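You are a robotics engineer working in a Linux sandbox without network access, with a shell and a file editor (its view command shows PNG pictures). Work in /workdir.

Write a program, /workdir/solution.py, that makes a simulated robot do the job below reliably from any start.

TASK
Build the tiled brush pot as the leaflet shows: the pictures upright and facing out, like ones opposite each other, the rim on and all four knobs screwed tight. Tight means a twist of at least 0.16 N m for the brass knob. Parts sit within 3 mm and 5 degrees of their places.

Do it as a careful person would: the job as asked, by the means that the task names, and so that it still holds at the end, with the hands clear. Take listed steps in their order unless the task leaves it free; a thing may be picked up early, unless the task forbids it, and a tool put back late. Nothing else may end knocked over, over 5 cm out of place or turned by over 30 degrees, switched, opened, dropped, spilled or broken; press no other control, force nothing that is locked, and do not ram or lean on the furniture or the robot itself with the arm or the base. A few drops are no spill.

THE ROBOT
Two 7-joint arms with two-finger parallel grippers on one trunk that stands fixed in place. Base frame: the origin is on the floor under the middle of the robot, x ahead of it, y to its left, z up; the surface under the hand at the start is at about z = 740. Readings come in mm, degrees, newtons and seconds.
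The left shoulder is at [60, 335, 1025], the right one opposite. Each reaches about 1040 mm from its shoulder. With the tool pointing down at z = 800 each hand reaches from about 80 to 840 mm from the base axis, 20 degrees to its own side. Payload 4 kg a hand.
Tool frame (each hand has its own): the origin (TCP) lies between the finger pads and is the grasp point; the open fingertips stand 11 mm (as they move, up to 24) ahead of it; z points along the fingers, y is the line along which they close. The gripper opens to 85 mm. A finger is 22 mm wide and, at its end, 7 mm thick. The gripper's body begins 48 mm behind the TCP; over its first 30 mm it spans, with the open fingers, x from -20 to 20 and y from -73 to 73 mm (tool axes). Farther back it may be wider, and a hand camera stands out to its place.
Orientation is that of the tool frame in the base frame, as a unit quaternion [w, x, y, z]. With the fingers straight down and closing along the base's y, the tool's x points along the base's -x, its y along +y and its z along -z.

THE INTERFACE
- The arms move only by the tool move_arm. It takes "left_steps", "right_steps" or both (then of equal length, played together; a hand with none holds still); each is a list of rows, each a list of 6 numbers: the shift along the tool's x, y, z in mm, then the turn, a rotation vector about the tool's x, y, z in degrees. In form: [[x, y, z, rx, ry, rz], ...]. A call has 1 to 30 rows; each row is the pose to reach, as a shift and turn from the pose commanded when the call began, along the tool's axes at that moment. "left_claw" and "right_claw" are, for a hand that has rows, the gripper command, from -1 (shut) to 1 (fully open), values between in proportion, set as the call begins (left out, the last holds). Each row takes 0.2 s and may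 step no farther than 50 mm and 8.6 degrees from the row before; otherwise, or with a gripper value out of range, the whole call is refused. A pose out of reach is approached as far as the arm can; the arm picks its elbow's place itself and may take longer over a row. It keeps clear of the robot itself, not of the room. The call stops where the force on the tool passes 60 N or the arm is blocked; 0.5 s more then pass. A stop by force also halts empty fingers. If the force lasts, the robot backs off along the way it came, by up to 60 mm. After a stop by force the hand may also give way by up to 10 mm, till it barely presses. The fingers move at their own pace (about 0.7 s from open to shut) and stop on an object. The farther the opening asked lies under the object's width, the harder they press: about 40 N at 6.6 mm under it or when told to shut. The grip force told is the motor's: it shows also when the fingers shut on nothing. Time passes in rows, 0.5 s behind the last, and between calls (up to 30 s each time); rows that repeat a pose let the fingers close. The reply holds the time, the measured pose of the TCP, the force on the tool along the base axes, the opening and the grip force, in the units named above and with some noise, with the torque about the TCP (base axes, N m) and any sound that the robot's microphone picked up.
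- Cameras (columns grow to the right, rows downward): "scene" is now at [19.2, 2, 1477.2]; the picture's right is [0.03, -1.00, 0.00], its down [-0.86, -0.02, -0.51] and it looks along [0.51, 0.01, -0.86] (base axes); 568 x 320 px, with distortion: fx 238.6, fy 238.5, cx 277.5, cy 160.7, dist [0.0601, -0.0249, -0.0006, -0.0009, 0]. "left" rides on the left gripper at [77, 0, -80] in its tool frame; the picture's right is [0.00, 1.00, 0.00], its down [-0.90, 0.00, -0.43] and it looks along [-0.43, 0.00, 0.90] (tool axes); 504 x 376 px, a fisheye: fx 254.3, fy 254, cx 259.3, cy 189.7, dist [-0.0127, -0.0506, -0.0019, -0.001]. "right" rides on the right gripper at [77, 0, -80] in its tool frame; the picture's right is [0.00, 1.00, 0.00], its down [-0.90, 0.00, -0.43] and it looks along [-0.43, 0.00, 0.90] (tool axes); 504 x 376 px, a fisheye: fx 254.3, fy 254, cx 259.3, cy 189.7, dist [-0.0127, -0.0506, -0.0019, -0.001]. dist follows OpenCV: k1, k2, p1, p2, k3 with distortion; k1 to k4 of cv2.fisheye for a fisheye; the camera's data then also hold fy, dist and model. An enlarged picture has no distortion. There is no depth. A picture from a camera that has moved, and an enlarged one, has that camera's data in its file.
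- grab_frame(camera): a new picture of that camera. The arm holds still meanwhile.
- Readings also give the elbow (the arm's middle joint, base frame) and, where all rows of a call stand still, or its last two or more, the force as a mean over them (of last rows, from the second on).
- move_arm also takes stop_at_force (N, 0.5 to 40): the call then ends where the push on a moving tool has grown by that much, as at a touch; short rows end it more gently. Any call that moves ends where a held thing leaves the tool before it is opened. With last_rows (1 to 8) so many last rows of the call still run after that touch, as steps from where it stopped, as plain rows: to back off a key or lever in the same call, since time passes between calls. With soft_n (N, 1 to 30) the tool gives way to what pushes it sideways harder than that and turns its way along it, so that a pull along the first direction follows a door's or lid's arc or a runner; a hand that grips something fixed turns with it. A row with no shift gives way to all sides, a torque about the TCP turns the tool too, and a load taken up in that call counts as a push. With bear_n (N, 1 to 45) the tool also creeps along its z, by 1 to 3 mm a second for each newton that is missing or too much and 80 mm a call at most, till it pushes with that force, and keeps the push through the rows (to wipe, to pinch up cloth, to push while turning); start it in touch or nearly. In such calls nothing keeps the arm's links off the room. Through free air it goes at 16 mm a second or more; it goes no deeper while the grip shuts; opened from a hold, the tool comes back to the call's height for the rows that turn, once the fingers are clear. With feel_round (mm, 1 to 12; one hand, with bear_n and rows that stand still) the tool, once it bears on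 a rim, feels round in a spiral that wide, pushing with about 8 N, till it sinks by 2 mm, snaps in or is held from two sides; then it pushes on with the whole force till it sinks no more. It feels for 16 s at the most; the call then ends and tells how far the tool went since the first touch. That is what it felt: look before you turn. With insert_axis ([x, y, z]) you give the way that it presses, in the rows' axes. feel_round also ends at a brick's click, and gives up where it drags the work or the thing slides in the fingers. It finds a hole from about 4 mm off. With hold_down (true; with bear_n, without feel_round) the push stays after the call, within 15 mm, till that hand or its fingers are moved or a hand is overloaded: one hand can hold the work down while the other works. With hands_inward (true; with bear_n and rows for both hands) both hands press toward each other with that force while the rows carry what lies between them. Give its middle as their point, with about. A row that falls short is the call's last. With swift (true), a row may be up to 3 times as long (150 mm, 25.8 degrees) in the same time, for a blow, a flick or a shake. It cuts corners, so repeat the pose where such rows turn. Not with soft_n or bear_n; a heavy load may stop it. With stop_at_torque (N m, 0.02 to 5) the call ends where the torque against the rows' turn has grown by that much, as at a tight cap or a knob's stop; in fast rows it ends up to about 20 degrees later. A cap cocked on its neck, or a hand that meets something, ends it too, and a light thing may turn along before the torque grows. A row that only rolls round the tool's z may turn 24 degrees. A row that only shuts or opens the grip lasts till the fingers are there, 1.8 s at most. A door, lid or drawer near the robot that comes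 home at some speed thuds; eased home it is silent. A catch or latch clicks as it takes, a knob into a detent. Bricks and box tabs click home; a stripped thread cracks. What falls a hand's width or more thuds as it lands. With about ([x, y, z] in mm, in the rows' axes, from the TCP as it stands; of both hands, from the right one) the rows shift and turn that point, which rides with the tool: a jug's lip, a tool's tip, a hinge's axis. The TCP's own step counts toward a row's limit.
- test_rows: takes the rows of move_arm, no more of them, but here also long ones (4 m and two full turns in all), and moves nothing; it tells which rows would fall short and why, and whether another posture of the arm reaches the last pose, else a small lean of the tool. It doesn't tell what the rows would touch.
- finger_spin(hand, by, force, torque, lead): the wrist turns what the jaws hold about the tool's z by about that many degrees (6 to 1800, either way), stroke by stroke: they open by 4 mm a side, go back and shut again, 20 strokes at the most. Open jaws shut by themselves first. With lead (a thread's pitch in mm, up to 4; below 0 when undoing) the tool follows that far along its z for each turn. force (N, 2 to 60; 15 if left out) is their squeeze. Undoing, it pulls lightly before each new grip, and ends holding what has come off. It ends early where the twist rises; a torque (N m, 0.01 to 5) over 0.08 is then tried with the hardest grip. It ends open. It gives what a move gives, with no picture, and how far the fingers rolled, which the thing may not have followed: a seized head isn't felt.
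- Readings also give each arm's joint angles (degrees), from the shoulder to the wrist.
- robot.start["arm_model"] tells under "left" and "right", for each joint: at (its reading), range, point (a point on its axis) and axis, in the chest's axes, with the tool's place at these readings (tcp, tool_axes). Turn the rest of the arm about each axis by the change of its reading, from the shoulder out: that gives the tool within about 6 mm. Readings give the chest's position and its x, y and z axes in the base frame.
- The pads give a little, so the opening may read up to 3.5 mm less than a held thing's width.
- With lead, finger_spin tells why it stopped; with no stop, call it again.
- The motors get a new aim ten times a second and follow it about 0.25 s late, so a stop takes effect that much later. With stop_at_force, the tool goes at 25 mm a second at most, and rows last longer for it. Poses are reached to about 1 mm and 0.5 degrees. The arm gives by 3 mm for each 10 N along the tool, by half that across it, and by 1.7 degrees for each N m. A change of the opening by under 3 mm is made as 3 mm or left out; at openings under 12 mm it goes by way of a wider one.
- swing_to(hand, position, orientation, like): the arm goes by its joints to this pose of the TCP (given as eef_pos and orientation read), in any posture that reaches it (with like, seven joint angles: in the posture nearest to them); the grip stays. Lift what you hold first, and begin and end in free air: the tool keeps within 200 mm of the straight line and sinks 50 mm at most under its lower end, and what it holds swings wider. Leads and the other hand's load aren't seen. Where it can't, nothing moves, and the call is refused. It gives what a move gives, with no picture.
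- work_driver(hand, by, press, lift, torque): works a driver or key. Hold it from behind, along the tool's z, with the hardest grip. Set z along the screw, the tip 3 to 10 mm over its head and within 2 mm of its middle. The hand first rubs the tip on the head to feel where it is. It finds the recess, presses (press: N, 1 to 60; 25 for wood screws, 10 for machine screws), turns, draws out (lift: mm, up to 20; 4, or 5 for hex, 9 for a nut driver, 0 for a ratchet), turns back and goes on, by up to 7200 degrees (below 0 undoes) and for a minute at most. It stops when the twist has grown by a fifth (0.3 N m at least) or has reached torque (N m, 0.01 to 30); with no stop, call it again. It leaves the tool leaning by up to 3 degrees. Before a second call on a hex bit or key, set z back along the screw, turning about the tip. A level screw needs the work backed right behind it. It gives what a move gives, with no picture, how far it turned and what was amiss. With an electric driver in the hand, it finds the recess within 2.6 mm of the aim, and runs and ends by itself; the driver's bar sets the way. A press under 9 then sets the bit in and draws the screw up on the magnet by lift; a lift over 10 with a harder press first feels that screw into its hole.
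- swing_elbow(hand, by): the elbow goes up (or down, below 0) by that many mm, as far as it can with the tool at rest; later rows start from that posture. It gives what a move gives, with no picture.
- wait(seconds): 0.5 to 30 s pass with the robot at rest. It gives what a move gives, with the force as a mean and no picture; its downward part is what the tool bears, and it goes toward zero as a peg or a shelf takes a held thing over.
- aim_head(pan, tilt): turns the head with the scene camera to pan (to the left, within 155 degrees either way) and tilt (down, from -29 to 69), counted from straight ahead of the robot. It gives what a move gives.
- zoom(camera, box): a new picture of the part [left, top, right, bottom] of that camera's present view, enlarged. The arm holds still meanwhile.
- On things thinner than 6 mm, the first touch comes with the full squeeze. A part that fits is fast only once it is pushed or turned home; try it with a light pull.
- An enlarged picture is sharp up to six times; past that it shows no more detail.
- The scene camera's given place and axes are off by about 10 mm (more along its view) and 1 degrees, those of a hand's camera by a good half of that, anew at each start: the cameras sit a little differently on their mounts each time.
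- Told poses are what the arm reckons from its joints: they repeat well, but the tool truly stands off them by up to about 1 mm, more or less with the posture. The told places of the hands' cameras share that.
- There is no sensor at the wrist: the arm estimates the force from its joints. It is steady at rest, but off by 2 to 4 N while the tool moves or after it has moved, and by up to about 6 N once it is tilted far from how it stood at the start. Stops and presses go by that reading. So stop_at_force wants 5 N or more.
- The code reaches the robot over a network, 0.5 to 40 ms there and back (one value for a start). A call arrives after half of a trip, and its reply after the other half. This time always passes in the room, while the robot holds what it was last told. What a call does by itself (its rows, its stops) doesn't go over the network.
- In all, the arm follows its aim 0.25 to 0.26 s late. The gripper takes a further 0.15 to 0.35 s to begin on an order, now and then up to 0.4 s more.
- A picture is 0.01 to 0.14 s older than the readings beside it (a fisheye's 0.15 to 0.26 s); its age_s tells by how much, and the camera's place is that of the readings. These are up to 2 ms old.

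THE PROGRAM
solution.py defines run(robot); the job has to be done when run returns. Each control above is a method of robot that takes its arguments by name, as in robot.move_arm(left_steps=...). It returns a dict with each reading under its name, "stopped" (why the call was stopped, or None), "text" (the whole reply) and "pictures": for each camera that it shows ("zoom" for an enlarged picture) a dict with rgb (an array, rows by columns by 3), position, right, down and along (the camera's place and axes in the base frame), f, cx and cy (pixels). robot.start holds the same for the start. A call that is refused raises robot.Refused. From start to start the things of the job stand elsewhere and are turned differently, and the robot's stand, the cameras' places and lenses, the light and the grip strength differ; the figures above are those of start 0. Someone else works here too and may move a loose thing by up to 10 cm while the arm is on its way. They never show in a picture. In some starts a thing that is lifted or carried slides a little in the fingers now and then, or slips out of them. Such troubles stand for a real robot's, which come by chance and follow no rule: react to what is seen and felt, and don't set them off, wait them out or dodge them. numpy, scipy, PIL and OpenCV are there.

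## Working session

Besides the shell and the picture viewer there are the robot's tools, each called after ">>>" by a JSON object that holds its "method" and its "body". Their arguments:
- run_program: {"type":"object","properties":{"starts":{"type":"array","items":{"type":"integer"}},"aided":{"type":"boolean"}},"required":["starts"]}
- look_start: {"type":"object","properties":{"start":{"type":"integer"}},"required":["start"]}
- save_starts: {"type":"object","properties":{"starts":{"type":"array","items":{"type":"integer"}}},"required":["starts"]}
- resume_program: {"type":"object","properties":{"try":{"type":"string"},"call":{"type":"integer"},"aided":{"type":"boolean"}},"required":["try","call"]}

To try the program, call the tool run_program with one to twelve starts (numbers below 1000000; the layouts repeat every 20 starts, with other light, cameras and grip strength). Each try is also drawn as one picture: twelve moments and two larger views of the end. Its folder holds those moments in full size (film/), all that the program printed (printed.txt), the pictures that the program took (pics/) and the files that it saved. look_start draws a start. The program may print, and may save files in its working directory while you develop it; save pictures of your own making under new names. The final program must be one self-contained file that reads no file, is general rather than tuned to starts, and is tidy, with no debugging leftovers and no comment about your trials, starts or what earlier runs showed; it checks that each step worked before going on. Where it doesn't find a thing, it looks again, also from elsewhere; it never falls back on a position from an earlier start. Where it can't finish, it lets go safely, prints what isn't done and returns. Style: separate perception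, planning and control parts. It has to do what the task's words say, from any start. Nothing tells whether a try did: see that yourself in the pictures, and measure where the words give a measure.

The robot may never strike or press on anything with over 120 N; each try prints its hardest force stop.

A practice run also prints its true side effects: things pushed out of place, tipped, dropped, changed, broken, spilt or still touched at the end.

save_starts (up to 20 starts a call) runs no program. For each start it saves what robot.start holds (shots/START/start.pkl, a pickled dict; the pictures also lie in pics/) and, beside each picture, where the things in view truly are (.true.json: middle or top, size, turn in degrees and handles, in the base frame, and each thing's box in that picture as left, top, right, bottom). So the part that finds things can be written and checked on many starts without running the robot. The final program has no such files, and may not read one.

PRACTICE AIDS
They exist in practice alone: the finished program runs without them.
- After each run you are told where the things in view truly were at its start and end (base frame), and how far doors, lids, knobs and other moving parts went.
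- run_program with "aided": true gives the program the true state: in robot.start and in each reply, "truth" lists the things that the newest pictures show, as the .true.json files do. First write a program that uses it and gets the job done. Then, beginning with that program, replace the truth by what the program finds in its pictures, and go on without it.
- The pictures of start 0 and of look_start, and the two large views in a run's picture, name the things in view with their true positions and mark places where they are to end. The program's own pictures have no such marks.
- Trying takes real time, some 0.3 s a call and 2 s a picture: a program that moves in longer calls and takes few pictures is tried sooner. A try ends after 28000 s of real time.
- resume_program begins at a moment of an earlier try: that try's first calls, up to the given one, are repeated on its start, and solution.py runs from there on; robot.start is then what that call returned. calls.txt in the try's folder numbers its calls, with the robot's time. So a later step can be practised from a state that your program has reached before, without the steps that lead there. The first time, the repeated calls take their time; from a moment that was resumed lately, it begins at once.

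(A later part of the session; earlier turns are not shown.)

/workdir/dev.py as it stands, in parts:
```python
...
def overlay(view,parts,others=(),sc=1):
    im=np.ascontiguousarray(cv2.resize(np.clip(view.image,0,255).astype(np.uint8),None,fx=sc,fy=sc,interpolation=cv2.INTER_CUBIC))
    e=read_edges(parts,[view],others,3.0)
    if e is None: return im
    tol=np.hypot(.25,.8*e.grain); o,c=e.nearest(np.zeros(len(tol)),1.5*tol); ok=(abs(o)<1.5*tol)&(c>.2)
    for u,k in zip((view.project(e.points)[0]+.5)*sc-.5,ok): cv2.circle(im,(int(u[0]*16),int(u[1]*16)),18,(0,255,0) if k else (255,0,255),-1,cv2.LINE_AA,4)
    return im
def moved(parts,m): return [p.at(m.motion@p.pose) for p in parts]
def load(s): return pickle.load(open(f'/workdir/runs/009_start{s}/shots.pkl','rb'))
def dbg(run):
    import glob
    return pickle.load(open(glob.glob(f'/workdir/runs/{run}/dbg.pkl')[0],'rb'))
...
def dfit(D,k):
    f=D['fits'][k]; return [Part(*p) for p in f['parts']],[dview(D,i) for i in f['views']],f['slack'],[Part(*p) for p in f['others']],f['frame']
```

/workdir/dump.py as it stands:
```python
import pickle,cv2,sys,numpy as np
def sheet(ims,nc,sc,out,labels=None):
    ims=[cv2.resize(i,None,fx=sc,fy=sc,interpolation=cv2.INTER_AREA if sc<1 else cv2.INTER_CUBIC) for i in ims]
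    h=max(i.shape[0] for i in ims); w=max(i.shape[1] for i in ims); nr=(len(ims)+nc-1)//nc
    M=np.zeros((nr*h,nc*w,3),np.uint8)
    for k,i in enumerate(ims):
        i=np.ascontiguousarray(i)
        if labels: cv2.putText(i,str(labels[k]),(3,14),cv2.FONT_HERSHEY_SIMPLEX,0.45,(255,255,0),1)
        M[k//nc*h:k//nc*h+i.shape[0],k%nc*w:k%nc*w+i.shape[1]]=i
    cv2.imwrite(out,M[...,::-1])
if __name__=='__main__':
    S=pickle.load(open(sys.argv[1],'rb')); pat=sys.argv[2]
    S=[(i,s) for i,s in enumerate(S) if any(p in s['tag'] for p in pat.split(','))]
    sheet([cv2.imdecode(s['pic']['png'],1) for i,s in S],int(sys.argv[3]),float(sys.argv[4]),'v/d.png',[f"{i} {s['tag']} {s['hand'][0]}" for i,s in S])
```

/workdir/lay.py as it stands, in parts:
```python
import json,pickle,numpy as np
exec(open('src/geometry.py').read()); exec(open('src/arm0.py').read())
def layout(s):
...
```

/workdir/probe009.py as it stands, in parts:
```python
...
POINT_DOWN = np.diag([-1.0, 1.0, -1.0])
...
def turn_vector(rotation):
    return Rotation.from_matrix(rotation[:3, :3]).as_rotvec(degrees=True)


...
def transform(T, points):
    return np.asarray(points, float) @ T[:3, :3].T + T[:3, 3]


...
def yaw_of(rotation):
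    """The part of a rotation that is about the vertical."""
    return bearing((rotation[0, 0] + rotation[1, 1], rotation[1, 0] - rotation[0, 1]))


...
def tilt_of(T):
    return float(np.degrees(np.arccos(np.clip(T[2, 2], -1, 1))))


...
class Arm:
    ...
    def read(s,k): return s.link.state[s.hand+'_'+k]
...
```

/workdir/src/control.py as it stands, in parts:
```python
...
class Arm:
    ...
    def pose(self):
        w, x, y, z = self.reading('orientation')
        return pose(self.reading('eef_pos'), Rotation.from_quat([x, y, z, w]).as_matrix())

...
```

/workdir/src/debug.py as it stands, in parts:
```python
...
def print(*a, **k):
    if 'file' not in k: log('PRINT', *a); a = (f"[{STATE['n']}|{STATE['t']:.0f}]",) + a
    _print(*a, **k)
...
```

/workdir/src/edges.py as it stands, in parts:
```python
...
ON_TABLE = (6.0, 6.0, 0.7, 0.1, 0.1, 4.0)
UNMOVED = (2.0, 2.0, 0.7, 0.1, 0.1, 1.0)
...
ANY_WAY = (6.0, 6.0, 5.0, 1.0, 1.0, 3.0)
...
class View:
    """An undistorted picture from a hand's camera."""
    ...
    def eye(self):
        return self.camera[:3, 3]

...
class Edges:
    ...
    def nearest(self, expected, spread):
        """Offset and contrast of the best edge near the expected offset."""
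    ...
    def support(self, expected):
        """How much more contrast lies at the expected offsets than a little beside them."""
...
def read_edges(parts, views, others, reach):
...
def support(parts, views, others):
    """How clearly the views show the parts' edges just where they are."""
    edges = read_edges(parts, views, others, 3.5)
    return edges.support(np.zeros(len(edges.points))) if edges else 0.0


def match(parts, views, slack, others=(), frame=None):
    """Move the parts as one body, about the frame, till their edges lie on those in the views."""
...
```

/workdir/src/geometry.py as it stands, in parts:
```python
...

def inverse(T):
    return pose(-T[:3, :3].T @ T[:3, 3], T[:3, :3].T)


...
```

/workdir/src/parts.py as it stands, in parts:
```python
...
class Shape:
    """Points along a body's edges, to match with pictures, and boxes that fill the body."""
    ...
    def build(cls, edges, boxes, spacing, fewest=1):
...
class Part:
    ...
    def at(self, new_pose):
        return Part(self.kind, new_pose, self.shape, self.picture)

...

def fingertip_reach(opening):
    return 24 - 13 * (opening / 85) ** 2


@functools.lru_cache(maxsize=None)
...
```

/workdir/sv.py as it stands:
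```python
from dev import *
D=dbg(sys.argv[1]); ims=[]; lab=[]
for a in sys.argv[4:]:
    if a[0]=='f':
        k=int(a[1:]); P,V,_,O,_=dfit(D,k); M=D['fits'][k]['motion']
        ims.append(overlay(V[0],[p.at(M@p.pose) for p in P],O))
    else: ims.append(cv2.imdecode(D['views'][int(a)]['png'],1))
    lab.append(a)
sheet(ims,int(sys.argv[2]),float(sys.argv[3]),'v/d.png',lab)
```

View /workdir/v/d.png

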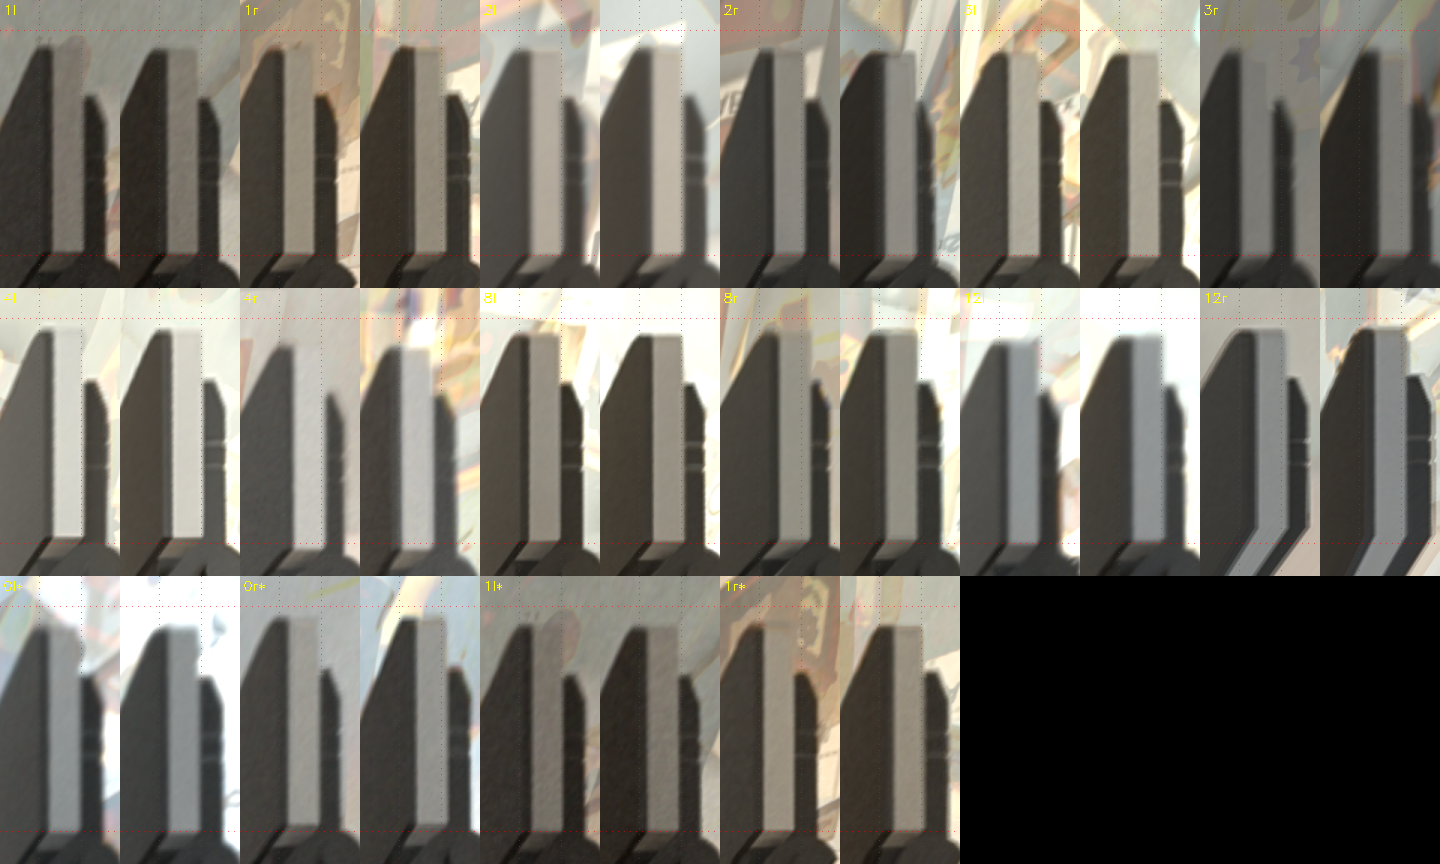

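```bash
cd /workdir; grep -n "fit#" runs/012_start0/log.txt | awk -F'fit#' '{print $2}' | sed -n '28,130p' | cut -c1-170
```

```text
27 take_stock knobx1 v0x8 s0.60 n471 d[ 3.2 -2.   0.3] r[ 0.  0. -0.] 
28 take_stock knobx1 v0x8 s0.62 n727 d[1.5 1.3 0.7] r[ 0. -0.  0.] 
29 locate postx1 v26x1 s0.69 n138 d[-0.   0.8  0.7] r[0.2 0.1 0.3] vs truth [0.1 0.5 0.6] yaw -0.2
30 locate postx1 v26x1 s0.69 n138 d[0.  0.  0.2] r[-0.   0.1 -0. ] vs truth [0.1 0.5 0.8] yaw -0.3
31 follow_pot basex1 v27x1 s0.44 n330 d[-0.  -0.1  0.2] r[-0.  -0.  -0.1] vs truth [-0.4  0.4  0.7] yaw -89.8
32 follow_pot basex1 v27x1 s0.43 n330 d[ 0.  -0.   0.1] r[ 0. -0.  0.] vs truth [-0.4  0.4  0.7] yaw -89.8
33 check_load postx1 v28x1 s0.67 n110 d[ 0.5  0.5 -1. ] r[-0.3 -0.3  0.2] vs truth [ 0.   0.5 -0.9] yaw -0.5
34 mount postx1 v29x1 s0.55 n121 d[-0.1  0.6 -0.2] r[ 0.2  0.1 -0.3] vs truth [0.4 0.1 0.5] yaw -0.1
35 locate postx1 v30x1 s0.60 n186 d[0.5 0.4 0.2] r[-0.2  0.3 -0.3] vs truth [-0.6  0.1  0.9] yaw -0.2
36 locate postx1 v30x1 s0.60 n186 d[-0.1  0.   0.1] r[ 0.   0.1 -0. ] vs truth [-0.6  0.2  1. ] yaw -0.2
37 follow_pot basex2 v31x1 s0.45 n417 d[-0.1  0.1 -0.3] r[-0.   0.   0.1] vs truth [-0.5  0.4  0.4] yaw -89.7
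38 follow_pot basex1 v31x1 s0.50 n342 d[ 0.  0. -0.] r[0. 0. 0.] vs truth [-0.4  0.4  0.4] yaw -89.7
39 check_load postx1 v32x1 s0.46 n169 d[ 0.1  1.2 -1.4] r[-0.5  0.5 -0.1] vs truth [ 0.5  1.3 -1.2] yaw 0.0
40 mount postx1 v33x1 s0.37 n168 d[0.8 0.1 0. ] r[ 0.5 -0.1 -0.4] vs truth [0.1 0.6 0.4] yaw -0.1
41 locate postx1 v34x1 s0.56 n201 d[ 0.8  0.2 -0.1] r[-0.1  0.1 -0.2] vs truth [-0.6  0.3  0.8] yaw -0.2
42 locate postx1 v34x1 s0.57 n186 d[-0.2 -0.   0.1] r[-0.   0.2 -0. ] vs truth [-0.7  0.3  0.9] yaw -0.2
43 follow_pot basex3 v35x1 s0.40 n642 d[ 0.  -0.1 -0. ] r[-0.   0.  -0.3] vs truth [-0.4  0.4  0.4] yaw -90.0
44 follow_pot basex1 v35x1 s0.42 n320 d[ 0.1 -0.1  0. ] r[0.  0.  0.1] vs truth [-0.3  0.3  0.4] yaw -89.9
45 check_load postx1 v36x1 s0.59 n193 d[0.4 0.3 0.6] r[-0.2 -0.1 -0.2] vs truth [-0.2  0.3  0.3] yaw 0.1
46 mount postx1 v37x1 s0.51 n167 d[-0.3 -0.6  0.1] r[0.  0.3 0.1] vs truth [-0.4  0.6  0.5] yaw 0.1
47 locate postx1 v38x1 s0.63 n186 d[-0.   0.9  0.3] r[-0.1  0.3 -0.5] vs truth [-0.4  0.4  0.5] yaw -0.4
48 locate postx1 v38x1 s0.63 n186 d[0.  0.  0.1] r[-0.   0.1 -0. ] vs truth [-0.4  0.4  0.6] yaw -0.4
49 follow_pot basex4 v39x1 s0.46 n866 d[ 0.   0.3 -0.5] r[-0.   0.  -0.1] vs truth [-0.3  0.6 -0.1] yaw -90.0
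50 follow_pot basex1 v39x1 s0.45 n298 d[-0.1 -0.1  0.1] r[-0.   0.1  0. ] vs truth [-0.3  0.5  0.1] yaw -90.0
51 check_load postx1 v40x1 s0.57 n188 d[0.3 0.4 0.6] r[-0.1 -0.  -0. ] vs truth [0.7 0.5 1. ] yaw -0.1
52 mount postx1 v41x1 s0.45 n170 d[-0.5 -0.1  0.4] r[ 0.1  0.5 -0.2] vs truth [-0.7  0.7  0.5] yaw -0.2
53 locate tilex1 v42x1 s0.64 n94 d[-1.  -1.5  0.2] r[-0.7  0.6 -0.3] vs truth [-0.1 -1.  -1.9] yaw -0.3
54 follow_pot basex5 v43x1 s0.44 n867 d[-1.   0.5  0.3] r[-0.  -0.   0.2] vs truth [-1.4  1.   0.4] yaw -89.7
55 follow_pot basex1 v43x1 s0.45 n285 d[ 0.4 -0.1  0.5] r[ 0.  -0.1  0.2] vs truth [-0.9  0.9  0.9] yaw -89.5
56 check_load tilex1 v44x1 s0.36 n85 d[ 3.3 -0.5 -0.4] r[-1.2 -3.6  0.1] vs truth [ 2.6 -0.4 -2. ] yaw 0.2
57 follow_pot basex5 v45x1 s0.44 n870 d[-1.6  1.9 -0.5] r[-0.   0.   1.8] vs truth [-0.6  0.8  0.3] yaw -89.8
58 follow_pot basex1 v45x1 s0.41 n271 d[ 0.3 -0.2  0.3] r[ 0.  -0.   0.3] vs truth [-0.2  0.6  0.6] yaw -89.5
59 check_load tilex1 v46x1 s0.39 n99 d[-4.1  1.3 -1. ] r[1. 3. 0.] vs truth [-1.5  1.2 -3.1] yaw -0.4
60 follow_pot basex5 v47x1 s0.40 n871 d[-0.1  0.4 -0. ] r[ 0.   0.  -0.3] vs truth [-0.4  1.   0.6] yaw -89.7
61 follow_pot basex1 v47x1 s0.43 n283 d[ 0.5 -0.1  0.5] r[ 0.  -0.   0.2] vs truth [0.2 0.9 1.1] yaw -89.5
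62 check_load tilex1 v48x1 s0.41 n85 d[0.6 0.  2. ] r[-0.1  0.3  0.1] vs truth [-1.7  0.9 -1.7] yaw -0.2
63 mount tilex1 v49x1 s0.87 n41 d[ 0.6 -0.4 -0. ] r[ 0.  0. -0.] vs truth [-1.   0.6 -0.5] yaw 0.5
64 locate tilex1 v50x1 s0.61 n94 d[-2.4  1.5  0.7] r[0.1 0.6 0.3] vs truth [-1.   1.6 -1.6] yaw 0.1
65 follow_pot basex6 v51x1 s0.40 n869 d[-0.6 -0.3 -0.4] r[-0.   0.  -0.1] vs truth [-0.4  0.6  0.7] yaw -89.6
66 follow_pot basex1 v51x1 s0.45 n270 d[-0.1 -0.3  0.3] r[-0.1  0.   0. ] vs truth [-0.5  0.3  0.9] yaw -89.6
67 check_load tilex1 v52x1 s0.30 n98 d[ 3.1  0.  -4.3] r[-1.  -3.8  0.1] vs truth [ 1.6  0.2 -5.3] yaw -0.6
68 follow_pot basex6 v53x1 s0.45 n903 d[-2.7 -1.8 -0.2] r[ 0.   0.  -1.3] vs truth [-1.2  0.5  0.7] yaw -89.9
69 follow_pot basex1 v53x1 s0.42 n268 d[-0.2  0.   0. ] r[-0.  0. -0.] vs truth [-1.4  0.5  0.8] yaw -89.9
70 check_load tilex1 v54x1 s0.33 n99 d[-1.8  0.4  3.3] r[0.5 1.1 0.1] vs truth [-2.2  1.3 -2.3] yaw -0.4
71 follow_pot basex6 v55x1 s0.44 n898 d[ 0.4 -0.3 -0.3] r[ 0.  -0.   0.1] vs truth [-1.   0.2  0.5] yaw -89.8
72 follow_pot basex1 v55x1 s0.42 n268 d[-0.2  0.1 -0. ] r[-0. -0.  0.] vs truth [-1.2  0.2  0.5] yaw -89.8
73 check_load tilex1 v56x1 s0.34 n134 d[-0.2 -0.1 -1.5] r[-0.5 -0.1  0.1] vs truth [-2.5  1.2 -3.7] yaw 0.3
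74 follow_pot basex6 v57x8 s0.45 n5925 d[ 0.3 -0.7 -0.1] r[0. 0. 0.] 
75 follow_pot basex1 v57x8 s0.46 n1840 d[-0.3 -0.  -0.1] r[ 0.  0. -0.] 
76 take_stock standx1 v57x8 s0.60 n1122 d[-1.   0.5 -0.5] r[ 0.  -0.  -0.5] 
77 take_stock rackx1 v57x8 s0.49 n1158 d[ 0.9 -0.7 -0.1] r[ 0. -0. -0.] 
78 take_stock rimx1 v57x8 s0.68 n1807 d[-0.2 -0.1 -0.2] r[ 0.  -0.  -1.4] 
79 locate tilex1 v65x1 s0.68 n80 d[ 2.5 -0.5 -1.6] r[-0.2 -0.5 -0.3] vs truth [ 1.3 -0.2 -2.2] yaw 179.7
80 locate tilex1 v66x1 s0.16 n88 d[-4.7  1.7 -0.2] r[ 0.1 -0.  -1.6] vs truth [56.2  2.  -0.8] yaw 178.4
81 locate tilex1 v67x1 s0.58 n92 d[ 2.4 -0.  -1.8] r[ 0.1 -1.1 -0.1] vs truth [ 1.2  0.3 -2.5] yaw 179.9
82 take_stock knobx1 v57x8 s0.52 n501 d[1.1 0.6 0. ] r[ 0.  0. -0.] 
83 take_stock knobx1 v57x8 s0.47 n616 d[ 1.7 -0.3  0.2] r[0. 0. 0.] 
84 take_stock knobx1 v57x8 s0.54 n429 d[ 3.4 -3.8  0.3] r[0. 0. 0.] 
85 take_stock knobx1 v57x8 s0.63 n704 d[1.6 1.1 0.5] r[ 0.  -0.   0.1] 
86 follow_pot basex6 v68x1 s0.44 n878 d[1.3 1.4 0.9] r[ 0.  -0.   0.2] vs truth [0.1 0.9 1.1] yaw -89.6
87 follow_pot basex1 v68x1 s0.42 n269 d[-0.1 -0.2  0.7] r[-0.  -0.  -0.1] vs truth [-0.   0.7  1.8] yaw -89.7
88 check_load tilex1 v69x1 s0.41 n87 d[ 0.2 -0.2  0.3] r[ 0.1 -0.1 -0. ] vs truth [-1.5  0.6 -3.2] yaw -0.4
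89 follow_pot basex6 v70x1 s0.43 n875 d[-0.2 -0.9 -0.9] r[0.  0.  0.5] vs truth [-0.2  0.8  1. ] yaw -90.3
90 follow_pot basex1 v70x1 s0.41 n269 d[-0.2  0.1 -0.1] r[-0.  0. -0.] vs truth [-0.5  0.9  0.9] yaw -90.3
91 check_load tilex1 v71x1 s0.35 n134 d[0.5 0.  2.6] r[0.  0.5 0.1] vs truth [-0.8  0.8 -1. ] yaw 0.3
92 mount tilex1 v72x1 s0.80 n61 d[0.7 0.  0.3] r[-0.  -0.  -0.2] vs truth [-0.6  0.8 -0.3] yaw 0.5
93 locate tilex1 v73x1 s0.56 n112 d[-2.6  1.3  1.2] r[0.1 0.6 0.3] vs truth [-1.3  1.1 -1. ] yaw 0.1
94 follow_pot basex7 v74x1 s0.40 n893 d[ 0.1 -0.4 -0.3] r[0.  0.  0.2] vs truth [-0.4  0.4  0.6] yaw -90.1
95 follow_pot basex1 v74x1 s0.41 n263 d[-0.   0.2  0.2] r[ 0.1 -0.  -0.1] vs truth [-0.4  0.6  0.8] yaw -90.2
96 check_load tilex1 v75x1 s0.61 n85 d[-0.8  1.4  1. ] r[0.3 0.1 0.4] vs truth [-1.   0.4  0.5] yaw 0.1
97 mount tilex1 v76x1 s0.82 n30 d[ 0.1 -0.   0.1] r[-0.   0.  -0.1] vs truth [-1.1 -0.1 -0.6] yaw -0.3
98 locate tilex1 v77x1 s0.65 n94 d[-2.4 -0.7  0.7] r[-0.8  1.1  0.3] vs truth [-0.2 -0.4 -1.8] yaw 0.2
99 follow_pot basex8 v78x1 s0.32 n901 d[-0.1  0.3 -0.5] r[0.  0.  0.1] vs truth [-0.5  0.9  0.3] yaw -90.2
100 follow_pot basex1 v78x1 s0.35 n240 d[-0.3 -0.4 -0. ] r[0.  0.1 0.1] vs truth [-0.8  0.5  0.3] yaw -90.1
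101 check_load tilex1 v79x1 s0.49 n87 d[-0.8  1.   1.1] r[ 0.6 -0.   0.2] vs truth [-0.4  0.5 -0.2] yaw 0.1
102 mount tilex1 v80x1 s0.81 n29 d[ 0.  -0.   0.1] r[-0.  0. -0.] vs truth [-0.8  0.3 -1.1] yaw -0.1
103 locate rimx1 v81x1 s0.77 n296 d[0.6 0.9 0.3] r[-0.  0. -0.] vs truth [-0.6  0.7  0.2] yaw 179.6
104 follow_pot basex9 v82x1 s0.22 n725 d[ 1.1 -2.9  0.3] r[-0.  -0.  -0.4] vs truth [ 0.3 -2.4  0.6] yaw -90.5
105 follow_pot basex9 v83x8 s0.23 n5498 d[-0.3 -2.6  0. ] r[0.  0.  0.1] 
106 take_stock standx1 v83x8 s0.61 n1081 d[-1.   0.5 -0.4] r[-0.  -0.  -0.5] 
107 take_stock rackx1 v83x8 s0.59 n1018 d[-0.1 -0.8 -0.3] r[-0.   0.   0.2] 
108 take_stock knobx1 v83x8 s0.54 n503 d[0.8 2.6 0.3] r[ 0.  0. -0.] 
109 take_stock knobx1 v83x8 s0.55 n499 d[3.2 0.2 0.3] r[ 0.  0. -0.] 
110 take_stock knobx1 v83x8 s0.56 n412 d[ 1.4 -0.2  0. ] r[0.  0.  0.1] 
111 take_stock knobx1 v83x8 s0.60 n572 d[1.2 1.1 0.6] r[ 0.  -0.  -0.1] 
112 follow_pot basex9 v91x1 s0.31 n740 d[ 0.5 -0.1  0.4] r[ 0.1 -0.   0.7] vs truth [0.5 0.9 0.9] yaw -90.3
113 follow_pot basex1 v91x1 s0.50 n208 d[0.1 0.1 0.1] r[ 0.1 -0.  -0.1] vs truth [0.6 1.1 1. ] yaw -90.4
114 check_load rimx1 v92x1 s0.69 n246 d[-0.   0.8  0.4] r[ 0.1  0.1 -0.1] vs truth [0.1 0.2 0.1] yaw 179.7
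115 mount rimx1 v93x1 s0.62 n276 d[ 0.1 -0.5 -0.5] r[-0.2  0.3 -0.1] vs truth [-0.4  0.3  0. ] yaw 179.5
116 locate knobx1 v94x1 s0.48 n108 d[-0.4  0.5  0.6] r[ 0.  0. -0.] vs truth [-1.2  0.6  1.2] yaw 53.9
117 follow_pot basex10 v95x1 s0.36 n698 d[-0.  -0.2 -0.4] r[ 0.   0.1 -0. ] vs truth [0.6 0.9 0.6] yaw -90.4
118 follow_pot basex1 v95x1 s0.40 n238 d[-0.3 -0.  -0.1] r[-0.  0.  0.] vs truth [0.3 0.9 0.6] yaw -90.4
119 check_load knobx1 v96x1 s0.47 n93 d[-1.6  0.6 -1.8] r[ 0.1  0.1 -0.1] vs truth [-3.3  1.3 -0.5] yaw 54.2
120 follow_pot basex10 v97x1 s0.40 n694 d[ 0.3 -0.3  0.2] r[ 0.   0.1 -0.1] vs truth [0.6 0.6 0.8] yaw -90.5
121 follow_pot basex1 v97x1 s0.40 n226 d[-0.2  0.1  0.1] r[-0.  -0.   0.1] vs truth [0.3 0.7 0.9] yaw -90.4
122 check_load knobx1 v98x1 s0.46 n93 d[0.1 0.  0.4] r[ 0.2  0.7 -0. ] vs truth [-3.5  0.6 -0.7] yaw 54.6
123 follow_pot basex10 v99x1 s0.39 n693 d[-0.2 -0.  -0.1] r[ 0.   0.1 -0.1] vs truth [0.2 0.7 0.8] yaw -90.5
124 follow_pot basex1 v99x1 s0.41 n240 d[-0.2  0.   0. ] r[-0. -0.  0.] vs truth [-0.1  0.7  0.8] yaw -90.5
125 check_load knobx1 v100x1 s0.44 n94 d[-0.2  0.  -0.1] r[ 0.2  0.4 -0.1] vs truth [-3.1  0.6 -0.5] yaw 55.3
126 follow_pot basex10 v101x8 s0.43 n4221 d[-0.2 -0.2 -0.2] r[-0.  0.  0.] 
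127 follow_pot basex1 v101x8 s0.45 n1617 d[-0.3 -0.1  0. ] r[-0.  -0.   0.1] 
128 take_stock standx1 v101x8 s0.58 n1122 d[-0.9  0.6 -0.2] r[-0.  -0.  -0.5] 
129 take_stock rackx1 v101x8 s0.61 n1179 d[-0.2 -0.7 -0.4] r[ 0.  -0.   0.2] 
```

```bash
cd /workdir; python sv.py 012_start0 3 1.0 f116 f119 f53 f56 f96 f104
```

```text
(no output)
```

View /workdir/v/d.png

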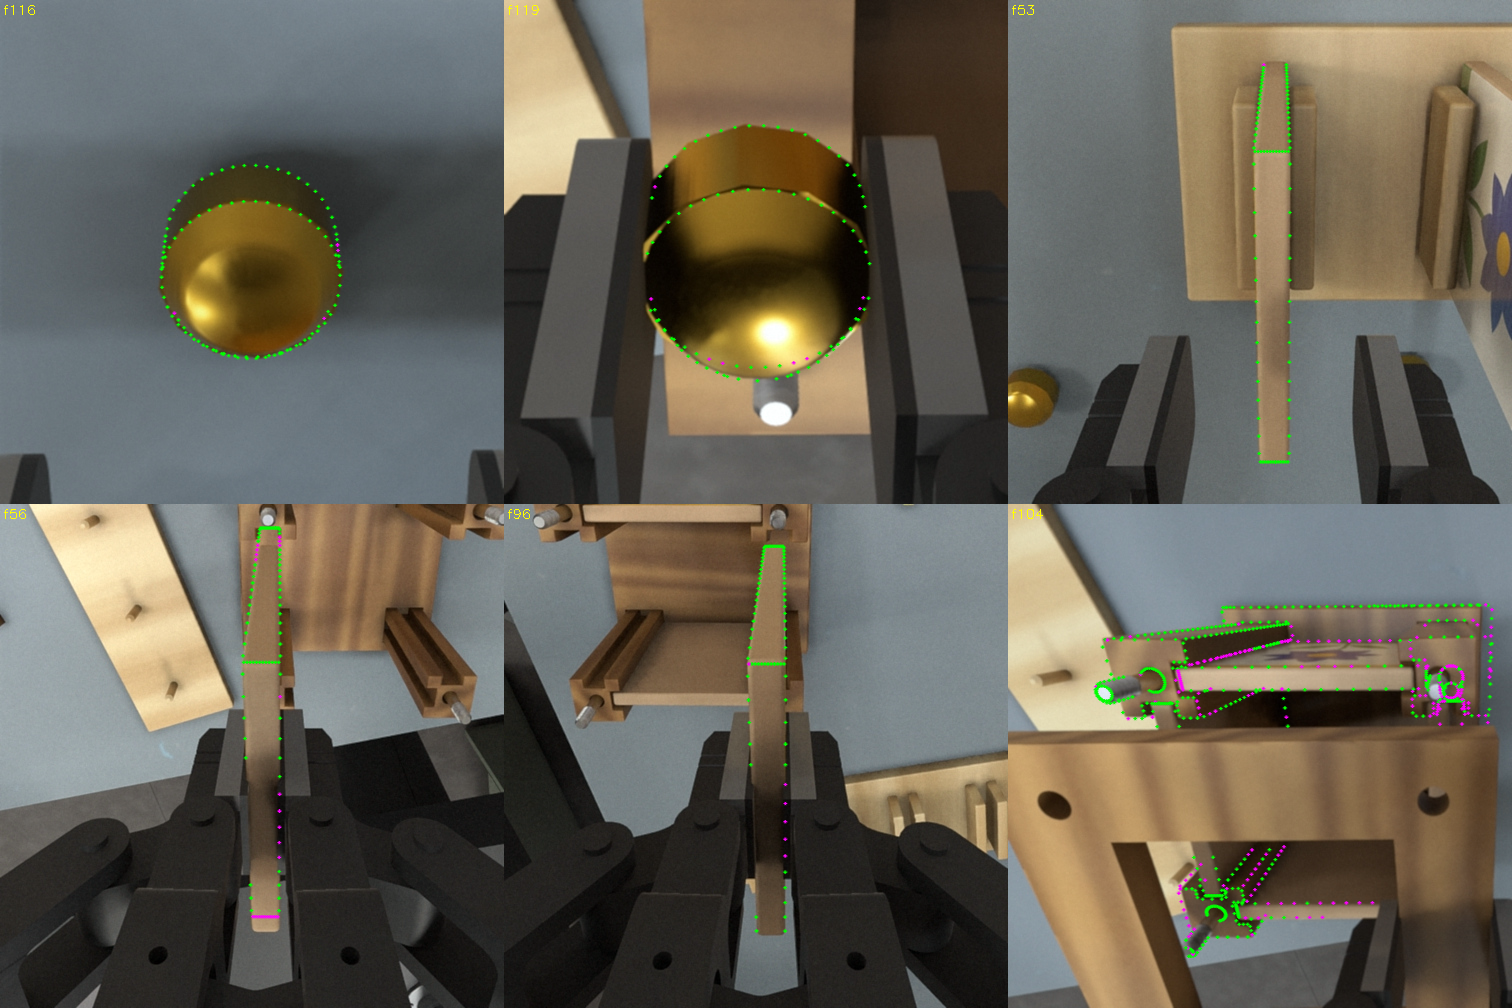

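```bash
cd /workdir; cat > t12.py <<'E'
from dev import *
D=dbg('012_start0')
P,V,sl,O,fr=dfit(D,104)
print([p.kind for p in P]); print(V[0].focal,V[0].centre,V[0].image.shape, D['views'][82]['tool'])
for p in P: print(p.kind,p.pose[:3,3],yaw_of(p.pose))
print(support(P,V,O))
for sl in (UNMOVED,ON_TABLE,ANY_WAY):
    m=match(P,V,sl,O); print(m.support,moved(P,m)[0].pose[:3,3]-P[0].pose[:3,3],turn_vector(m.motion))
    m=match(P[:1],V,sl,O+P[1:]); print('  base',m.support,moved(P,m)[0].pose[:3,3]-P[0].pose[:3,3],turn_vector(m.motion))
print([t for t in D['views'][82]['truth'] if t['name']=='pot base'])
P2,V2,_,O2,_=dfit(D,112); M=D['fits'][112]['motion']
sheet([overlay(V[0],P,O,1.5),overlay(V2[0],[p.at(M@p.pose) for p in P2],O2,1.5)],2,1,'v/d.png')
E
python t12.py
```

```text
['base', 'post', 'post', 'post', 'post', 'tile', 'tile', 'tile', 'tile']
459.2 [440.6 318. ] (504, 504, 3) [[  0.98  -0.19   0.   420.9 ]
 [ -0.19  -0.98   0.   -13.2 ]
 [  0.    -0.    -1.   918.7 ]
 [  0.     0.     0.     1.  ]]
base [449.18  29.51 739.65] 78.91503744339941
post [484.6  -23.89 751.55] 78.91503744339941
post [502.    65.53 751.66] 168.9150374433994
post [413.8   82.93 751.81] -101.0849625566006
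post [396.4   -6.49 751.7 ] -11.08496255660061
tile [457.91  74.23 756.15] 168.9150374433994
tile [440.51 -15.18 756.04] -11.08496255660061
tile [493.31  20.83 756.02] 78.91503744339941
tile [405.11  38.22 756.17] -101.0849625566006
-0.02517817827083399
0.2071886109741501 [ 1.04 -2.77 -0.18] [-0.01 -0.05 -0.41]
  base 0.2733538800910672 [ 2.29  1.57 -0.48] [ 0.06 -0.05 -0.66]
0.2142694019054243 [ 1.05 -2.93 -0.01] [-0.01 -0.05 -0.42]
  base 0.27782290838341683 [ 2.32  1.59 -0.42] [ 0.06 -0.06 -0.75]
0.24167074304351105 [ 1.22 -3.69  0.35] [-0.34 -0.18 -0.54]
  base 0.363151844603816 [ 2.31  1.41 -6.2 ] [-0.04 -0.62 -0.58]
[{'name': 'pot base', 'centre': [450.0, 29.0, 809.0], 'size': [130.0, 130.0, 139.0], 'yaw': 169.0, 'tilt': 0, 'foot_top_z': [740.0, 879.0]}]
```

View /workdir/v/d.png

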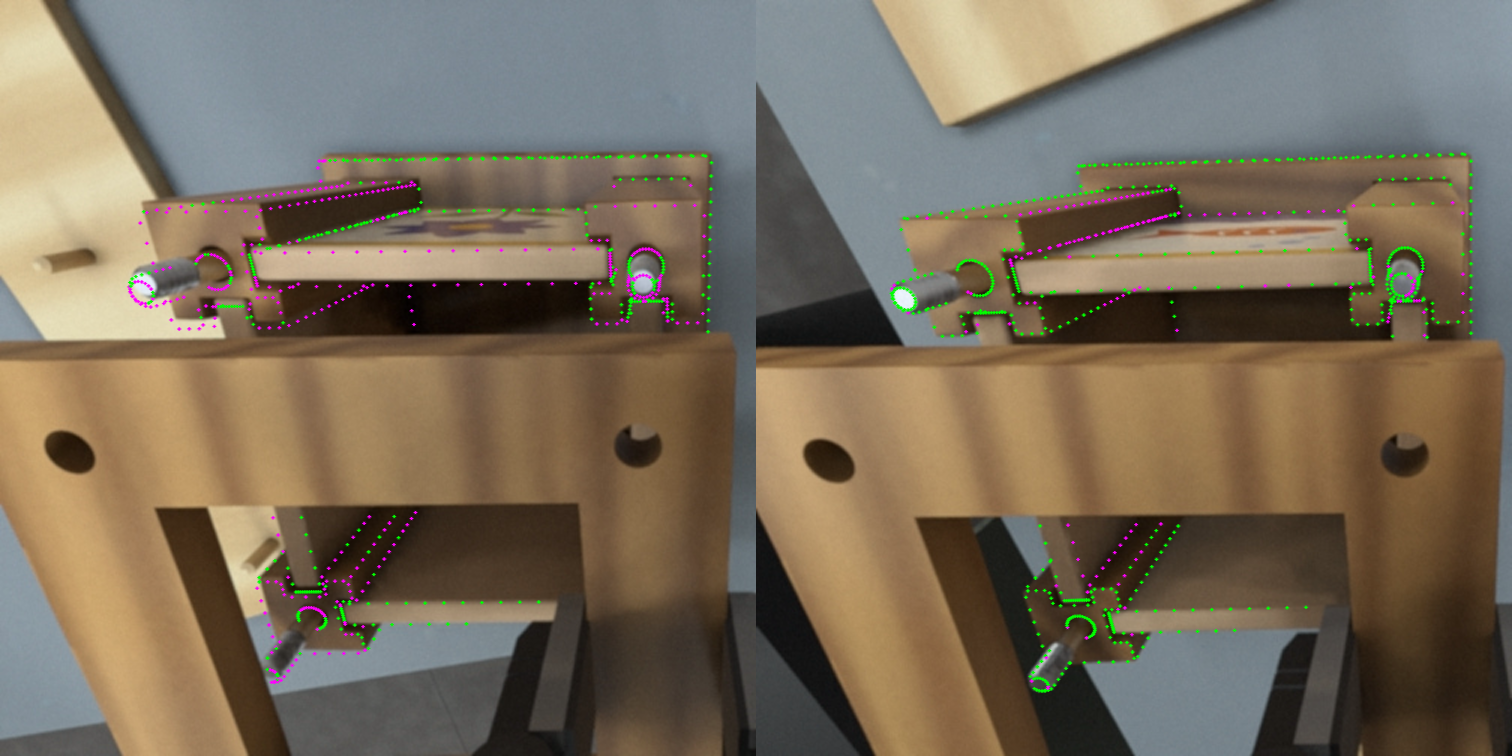

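```bash
cd /workdir; python - <<'E'
import re
p='src/geometry.py'; s=open(p).read()
s=s.replace('''def inverse(T):
    return pose(-T[:3, :3].T @ T[:3, 3], T[:3, :3].T)
''','''def inverse(T):
    return np.linalg.inv(T)
''')
open(p,'w').write(s)
p='src/parts.py'; s=open(p).read()
s=s.replace('''def fingertip_reach(opening):
    return 24 - 13 * (opening / 85) ** 2
''','''def fingertip_reach(opening):
    """How far the fingertips stand ahead of the TCP; each finger swings on a link."""
    return float(np.sqrt(57.5 ** 2 - (opening / 2 - 5.7) ** 2) - 33.2)
''')
open(p,'w').write(s)
E
cat > t11.py <<'E'
from dev import *
CAMS=pickle.load(open('v/cams.pkl','rb'))
def V(p,err): return View(p['image'].astype(np.float32),p['camera']@err,p['focal'],p['centre'],[])
def finger_edges(w,P):
    tip=fingertip_reach(w); y0=w/2+P['y0']; y1=w/2+P['y1']; y2=w/2+P['y2']; E={}
    for s in (-1,1):
        E['in',s]=((11,s*y1,tip-36),(11,s*y1,tip-6))
        E['out',s]=((11,s*y2,tip-36),(11,s*y2,tip-14))
        E['base',s]=((11,s*(y1+1),tip-P['b']),(11,s*(y2-1),tip-P['b']))
        E['tip',s]=((11,s*(y0+1),tip-P['t']),(11,s*(y2-1),tip-P['t']))
        E['end',s]=((-6,s*y0,tip-P['e']),(6,s*y0,tip-P['e']))
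        E['far',s]=((-P['f'],s*y0,tip-22),(-P['f'],s*y0,tip-6))
    return E
def shape(E): 
    X=np.array([1.,0,0])
    return Shape.build([(a,b,X,X,True) for a,b in E],np.array([[(-1,-1,-1),(1,1,1.)]])*.01,1.5,fewest=8)
P=dict(y0=.1,y1=2.2,y2=7.4,b=37.5,t=2.7,e=0,f=11)
if __name__=='__main__':
  E=finger_edges(85.1,P); res={k:[] for k in E}; mot=[]
  for c in CAMS:
    # move every view into the tool frame
    vs=[V(dict(p,camera=inverse(p['tool'])@p['camera']),c['err']) for p in c['sur']]
    m=match([Part('f',np.eye(4),shape(E.values()))],vs,(2,2,2,.7,.7,.7),frame=np.eye(4))
    print(c['name'],round(m.support,2),m.count,m.motion[:3,3],turn_vector(m.motion)); mot.append(np.r_[m.motion[:3,3],turn_vector(m.motion)])
    for k,e in E.items():
        ed=read_edges([Part('f',m.motion,shape([e]))],vs,(),3)
        if ed is None: continue
        o,cn=ed.nearest(np.zeros(len(ed.points)),2*ed.tolerance)
        res[k].append((np.average(o,weights=cn**2+1e-9),cn.mean(),ed.normals[0]))
  print(np.mean(mot,0),np.std(mot,0))
  for k,r in res.items(): print(k,np.round([np.median([a[0] for a in r]),np.std([a[0] for a in r]),np.mean([a[1] for a in r])],2),r[0][2])
E
python t11.py
```

```text
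1l 0.64 560 [-0.72 -0.4   0.84] [-0.08 -0.26  0.12]
1r 0.6 560 [-0.89  0.91  0.91] [ 0.3  -0.04  0.17]
2l 0.53 560 [-0.04 -0.08 -0.1 ] [-0.12 -0.27 -0.18]
2r 0.52 560 [-0.46 -0.49 -0.14] [0.03 0.05 0.26]
3l 0.65 560 [-1.05 -0.03  0.3 ] [-0.09 -0.24 -0.09]
3r 0.48 560 [-0.44  1.42 -0.18] [ 0.03 -0.21 -0.05]
4l 0.65 560 [ 0.03 -0.14  0.62] [ 0.   -0.34 -0.03]
4r 0.55 560 [-1.11 -1.1  -0.38] [ 0.01 -0.31  0.01]
8l 0.66 560 [-0.34  0.34  0.43] [ 0.02 -0.22 -0.  ]
8r 0.57 560 [ 0.14 -0.99  0.13] [ 0.05 -0.19  0.04]
12l 0.51 560 [-0.39  0.27  0.03] [ 0.11 -0.28 -0.17]
12r 0.48 476 [ 0.93 -0.18 -0.31] [-0.2   0.23 -0.37]
0l* 0.59 560 [-1.07 -0.02  0.4 ] [-0.05 -0.15  0.07]
0r* 0.59 560 [0.04 0.58 0.86] [-0.   -0.3  -0.13]
1l* 0.63 560 [-0.69 -0.37  0.4 ] [-0.02 -0.19 -0.02]
1r* 0.6 560 [-1.02  0.86  0.75] [ 0.15 -0.14  0.11]
[-0.44  0.04  0.28  0.01 -0.18 -0.02] [0.54 0.66 0.42 0.11 0.14 0.15]
('in', -1) [0.11 0.06 0.9 ] [-0.55  0.84 -0.  ]
('out', -1) [0.06 0.06 0.89] [-0.59  0.81 -0.  ]
('base', -1) [0.15 0.08 0.84] [0.66 0.   0.75]
('tip', -1) [-0.03  0.12  0.73] [0.81 0.   0.59]
('end', -1) [-0.22  0.07  0.9 ] [-0.    0.92  0.39]
('far', -1) [-0.48  0.1   0.9 ] [-0.42  0.91 -0.  ]
('in', 1) [-0.12  0.07  0.9 ] [0.55 0.83 0.  ]
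('out', 1) [-0.04  0.06  0.88] [0.59 0.8  0.  ]
('base', 1) [-0.11  0.1   0.85] [-0.66 -0.   -0.75]
('tip', 1) [-0.    0.06  0.81] [-0.81 -0.   -0.59]
('end', 1) [0.25 0.07 0.92] [-0.    0.91 -0.41]
('far', 1) [0.49 0.08 0.92] [0.43 0.9  0.  ]
```

```bash
cd /workdir; cat > t12.py <<'E'
from t11 import *
P=dict(y0=.35,y1=2.08,y2=7.38,b=37.4,t=2.7,e=0,f=10.4)
for run in ('012_start0',):
  D=dbg(run)
  for k,f in enumerate(D['fits']):
    if f['who']=='check_load' and f['parts'][0][0]=='knob' or (f['who']=='locate' and f['parts'][0][0]=='knob'):
        Pp,Vv,sl,O,fr=dfit(D,k); vi=D['views'][f['views'][0]]; T=vi['tool']; 
        tr=min([t for t in vi['truth'] if t['name']=='brass knob'],key=lambda t:np.linalg.norm(t['centre']-Pp[0].middle))
        fit=f['motion']@Pp[0].pose
        line=f"{k} {f['who'][:6]} {vi['hand'][0]} w{vi['width']} lean {tilt_of(T@pose(rotation=POINT_DOWN)):.0f} prior{transform(inverse(T),Pp[0].pose[:3,3])} fit{transform(inverse(T),fit[:3,3])} truth{transform(inverse(T),np.array(tr['centre'])-(0,0,9.5))} {tr['size']} {tr['foot_top_z']} tilt {tr['tilt']}"
        if f['who']=='check_load':
            v=Vv[0]; v.hand=[]
            m=match([Part('f',T,shape(finger_edges(vi['width'],P).values()))],[v],(2,2,2,.3,.3,.3),frame=T)
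            line+=f" fing s{m.support:.2f} n{m.count} {(inverse(T)@m.motion@T)[:3,3]}"
        print(line)
E
python t12.py
```

```text
116 locate l w38.1 lean 0 prior[ 0.54 -0.85 79.98] fit[ 0.14 -1.33 79.38] truth[ 1.32 -0.72 81.09] [22.0, 22.0, 19.0] [740.0, 759.0] tilt 0
119 check_ l w21.5 lean 0 prior[-0.28  0.15 24.19] fit[-1.98 -0.13 25.95] truth[ 1.51  0.51 26.  ] [22.0, 22.0, 19.0] [900.0, 919.0] tilt 0 fing s0.50 n140 [-6.33 -0.28  6.16]
122 check_ l w21.5 lean 1 prior[-1.98 -0.13 25.95] fit[-1.96 -0.2  25.49] truth[ 1.65 -0.31 25.3 ] [22.0, 22.0, 19.0] [901.0, 921.0] tilt 1 fing s0.49 n140 [-6.26 -0.37  5.89]
125 check_ l w21.5 lean 0 prior[-1.96 -0.2  25.49] fit[-2.18 -0.21 25.51] truth[ 1.06 -0.27 25.6 ] [22.0, 22.0, 19.0] [901.0, 920.0] tilt 1 fing s0.49 n140 [-6.6  -0.33  6.19]
135 check_ l w21.5 lean 1 prior[-2.18 -0.21 25.51] fit[-2.38 -0.07 25.19] truth[ 0.59 -0.08 25.22] [22.0, 22.0, 19.0] [904.0, 923.0] tilt 0 fing s0.41 n136 [-1.53  0.94  1.06]
138 check_ l w21.1 lean 2 prior[-2.38 -0.07 25.19] fit[-2.46  0.23 25.14] truth[ 0.6   0.01 24.53] [22.0, 22.0, 19.0] [901.0, 921.0] tilt 1 fing s0.43 n140 [-6.56  0.11  2.11]
141 check_ l w21.1 lean 2 prior[-2.46  0.23 25.14] fit[-2.14  0.19 24.88] truth[ 0.95 -0.44 23.96] [22.0, 22.0, 19.0] [902.0, 921.0] tilt 1 fing s0.53 n140 [-6.26  0.07  6.  ]
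155 locate r w38.5 lean 0 prior[ 2.42 -0.6  80.43] fit[ 0.9  -2.72 79.32] truth[ 2.44 -1.9  81.19] [22.0, 22.0, 19.0] [740.0, 759.0] tilt 0
158 check_ r w21.8 lean 0 prior[-0.1   0.12 24.83] fit[-0.14 -0.86 26.12] truth[ 1.85  0.33 25.99] [22.0, 22.0, 19.0] [899.0, 918.0] tilt 0 fing s0.52 n140 [-4.77 -0.97  6.08]
171 locate l w38.5 lean 15 prior[-19.96   0.27  78.85] fit[-22.39  -0.62  78.15] truth[-20.6   -0.89  79.48] [22.0, 22.0, 19.0] [740.0, 759.0] tilt 0
185 check_ l w20.7 lean 15 prior[-5.25  0.01 26.31] fit[-3.81 -0.06 25.03] truth[-4.11 -0.22 26.95] [22.0, 22.0, 19.0] [898.0, 917.0] tilt 0 fing s0.48 n140 [-5.85 -0.16  6.19]
188 check_ l w20.7 lean 15 prior[-3.81 -0.06 25.03] fit[-3.81 -0.22 24.78] truth[-3.57  0.25 27.1 ] [22.0, 22.0, 19.0] [899.0, 919.0] tilt 1 fing s0.48 n140 [-6.06 -0.3   5.98]
191 check_ l w20.7 lean 14 prior[-3.81 -0.22 24.78] fit[-3.88  0.03 25.85] truth[-3.79  0.79 27.5 ] [22.0, 22.0, 19.0] [898.0, 918.0] tilt 3 fing s0.43 n140 [-6.01 -0.02  2.83]
```

```bash
cd /workdir; cat > t12.py <<'E'
from t11 import *
P=dict(y0=.35,y1=2.08,y2=7.38,b=37.4,t=2.7,e=0,f=10.4)
D=dbg('012_start0'); ims=[]
for k in (119,158,185):
    f=D['fits'][k]; Pp,Vv,sl,O,fr=dfit(D,k); vi=D['views'][f['views'][0]]; T=vi['tool']; v=Vv[0]; v.hand=[]
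    ims.append(overlay(v,[Part('f',T,shape(finger_edges(vi['width'],P).values()))],(),1.4))
for k in (116,155,171):
    f=D['fits'][k]; Pp,Vv,sl,O,fr=dfit(D,k); v=Vv[0]
    ims.append(cv2.resize(np.clip((v.image/255)**.7*255,0,255).astype(np.uint8)[110:400,110:400],(705,705),interpolation=cv2.INTER_CUBIC))
sheet(ims,3,.75,'v/d.png')
E
python t12.py
```

```text
(no output)
```

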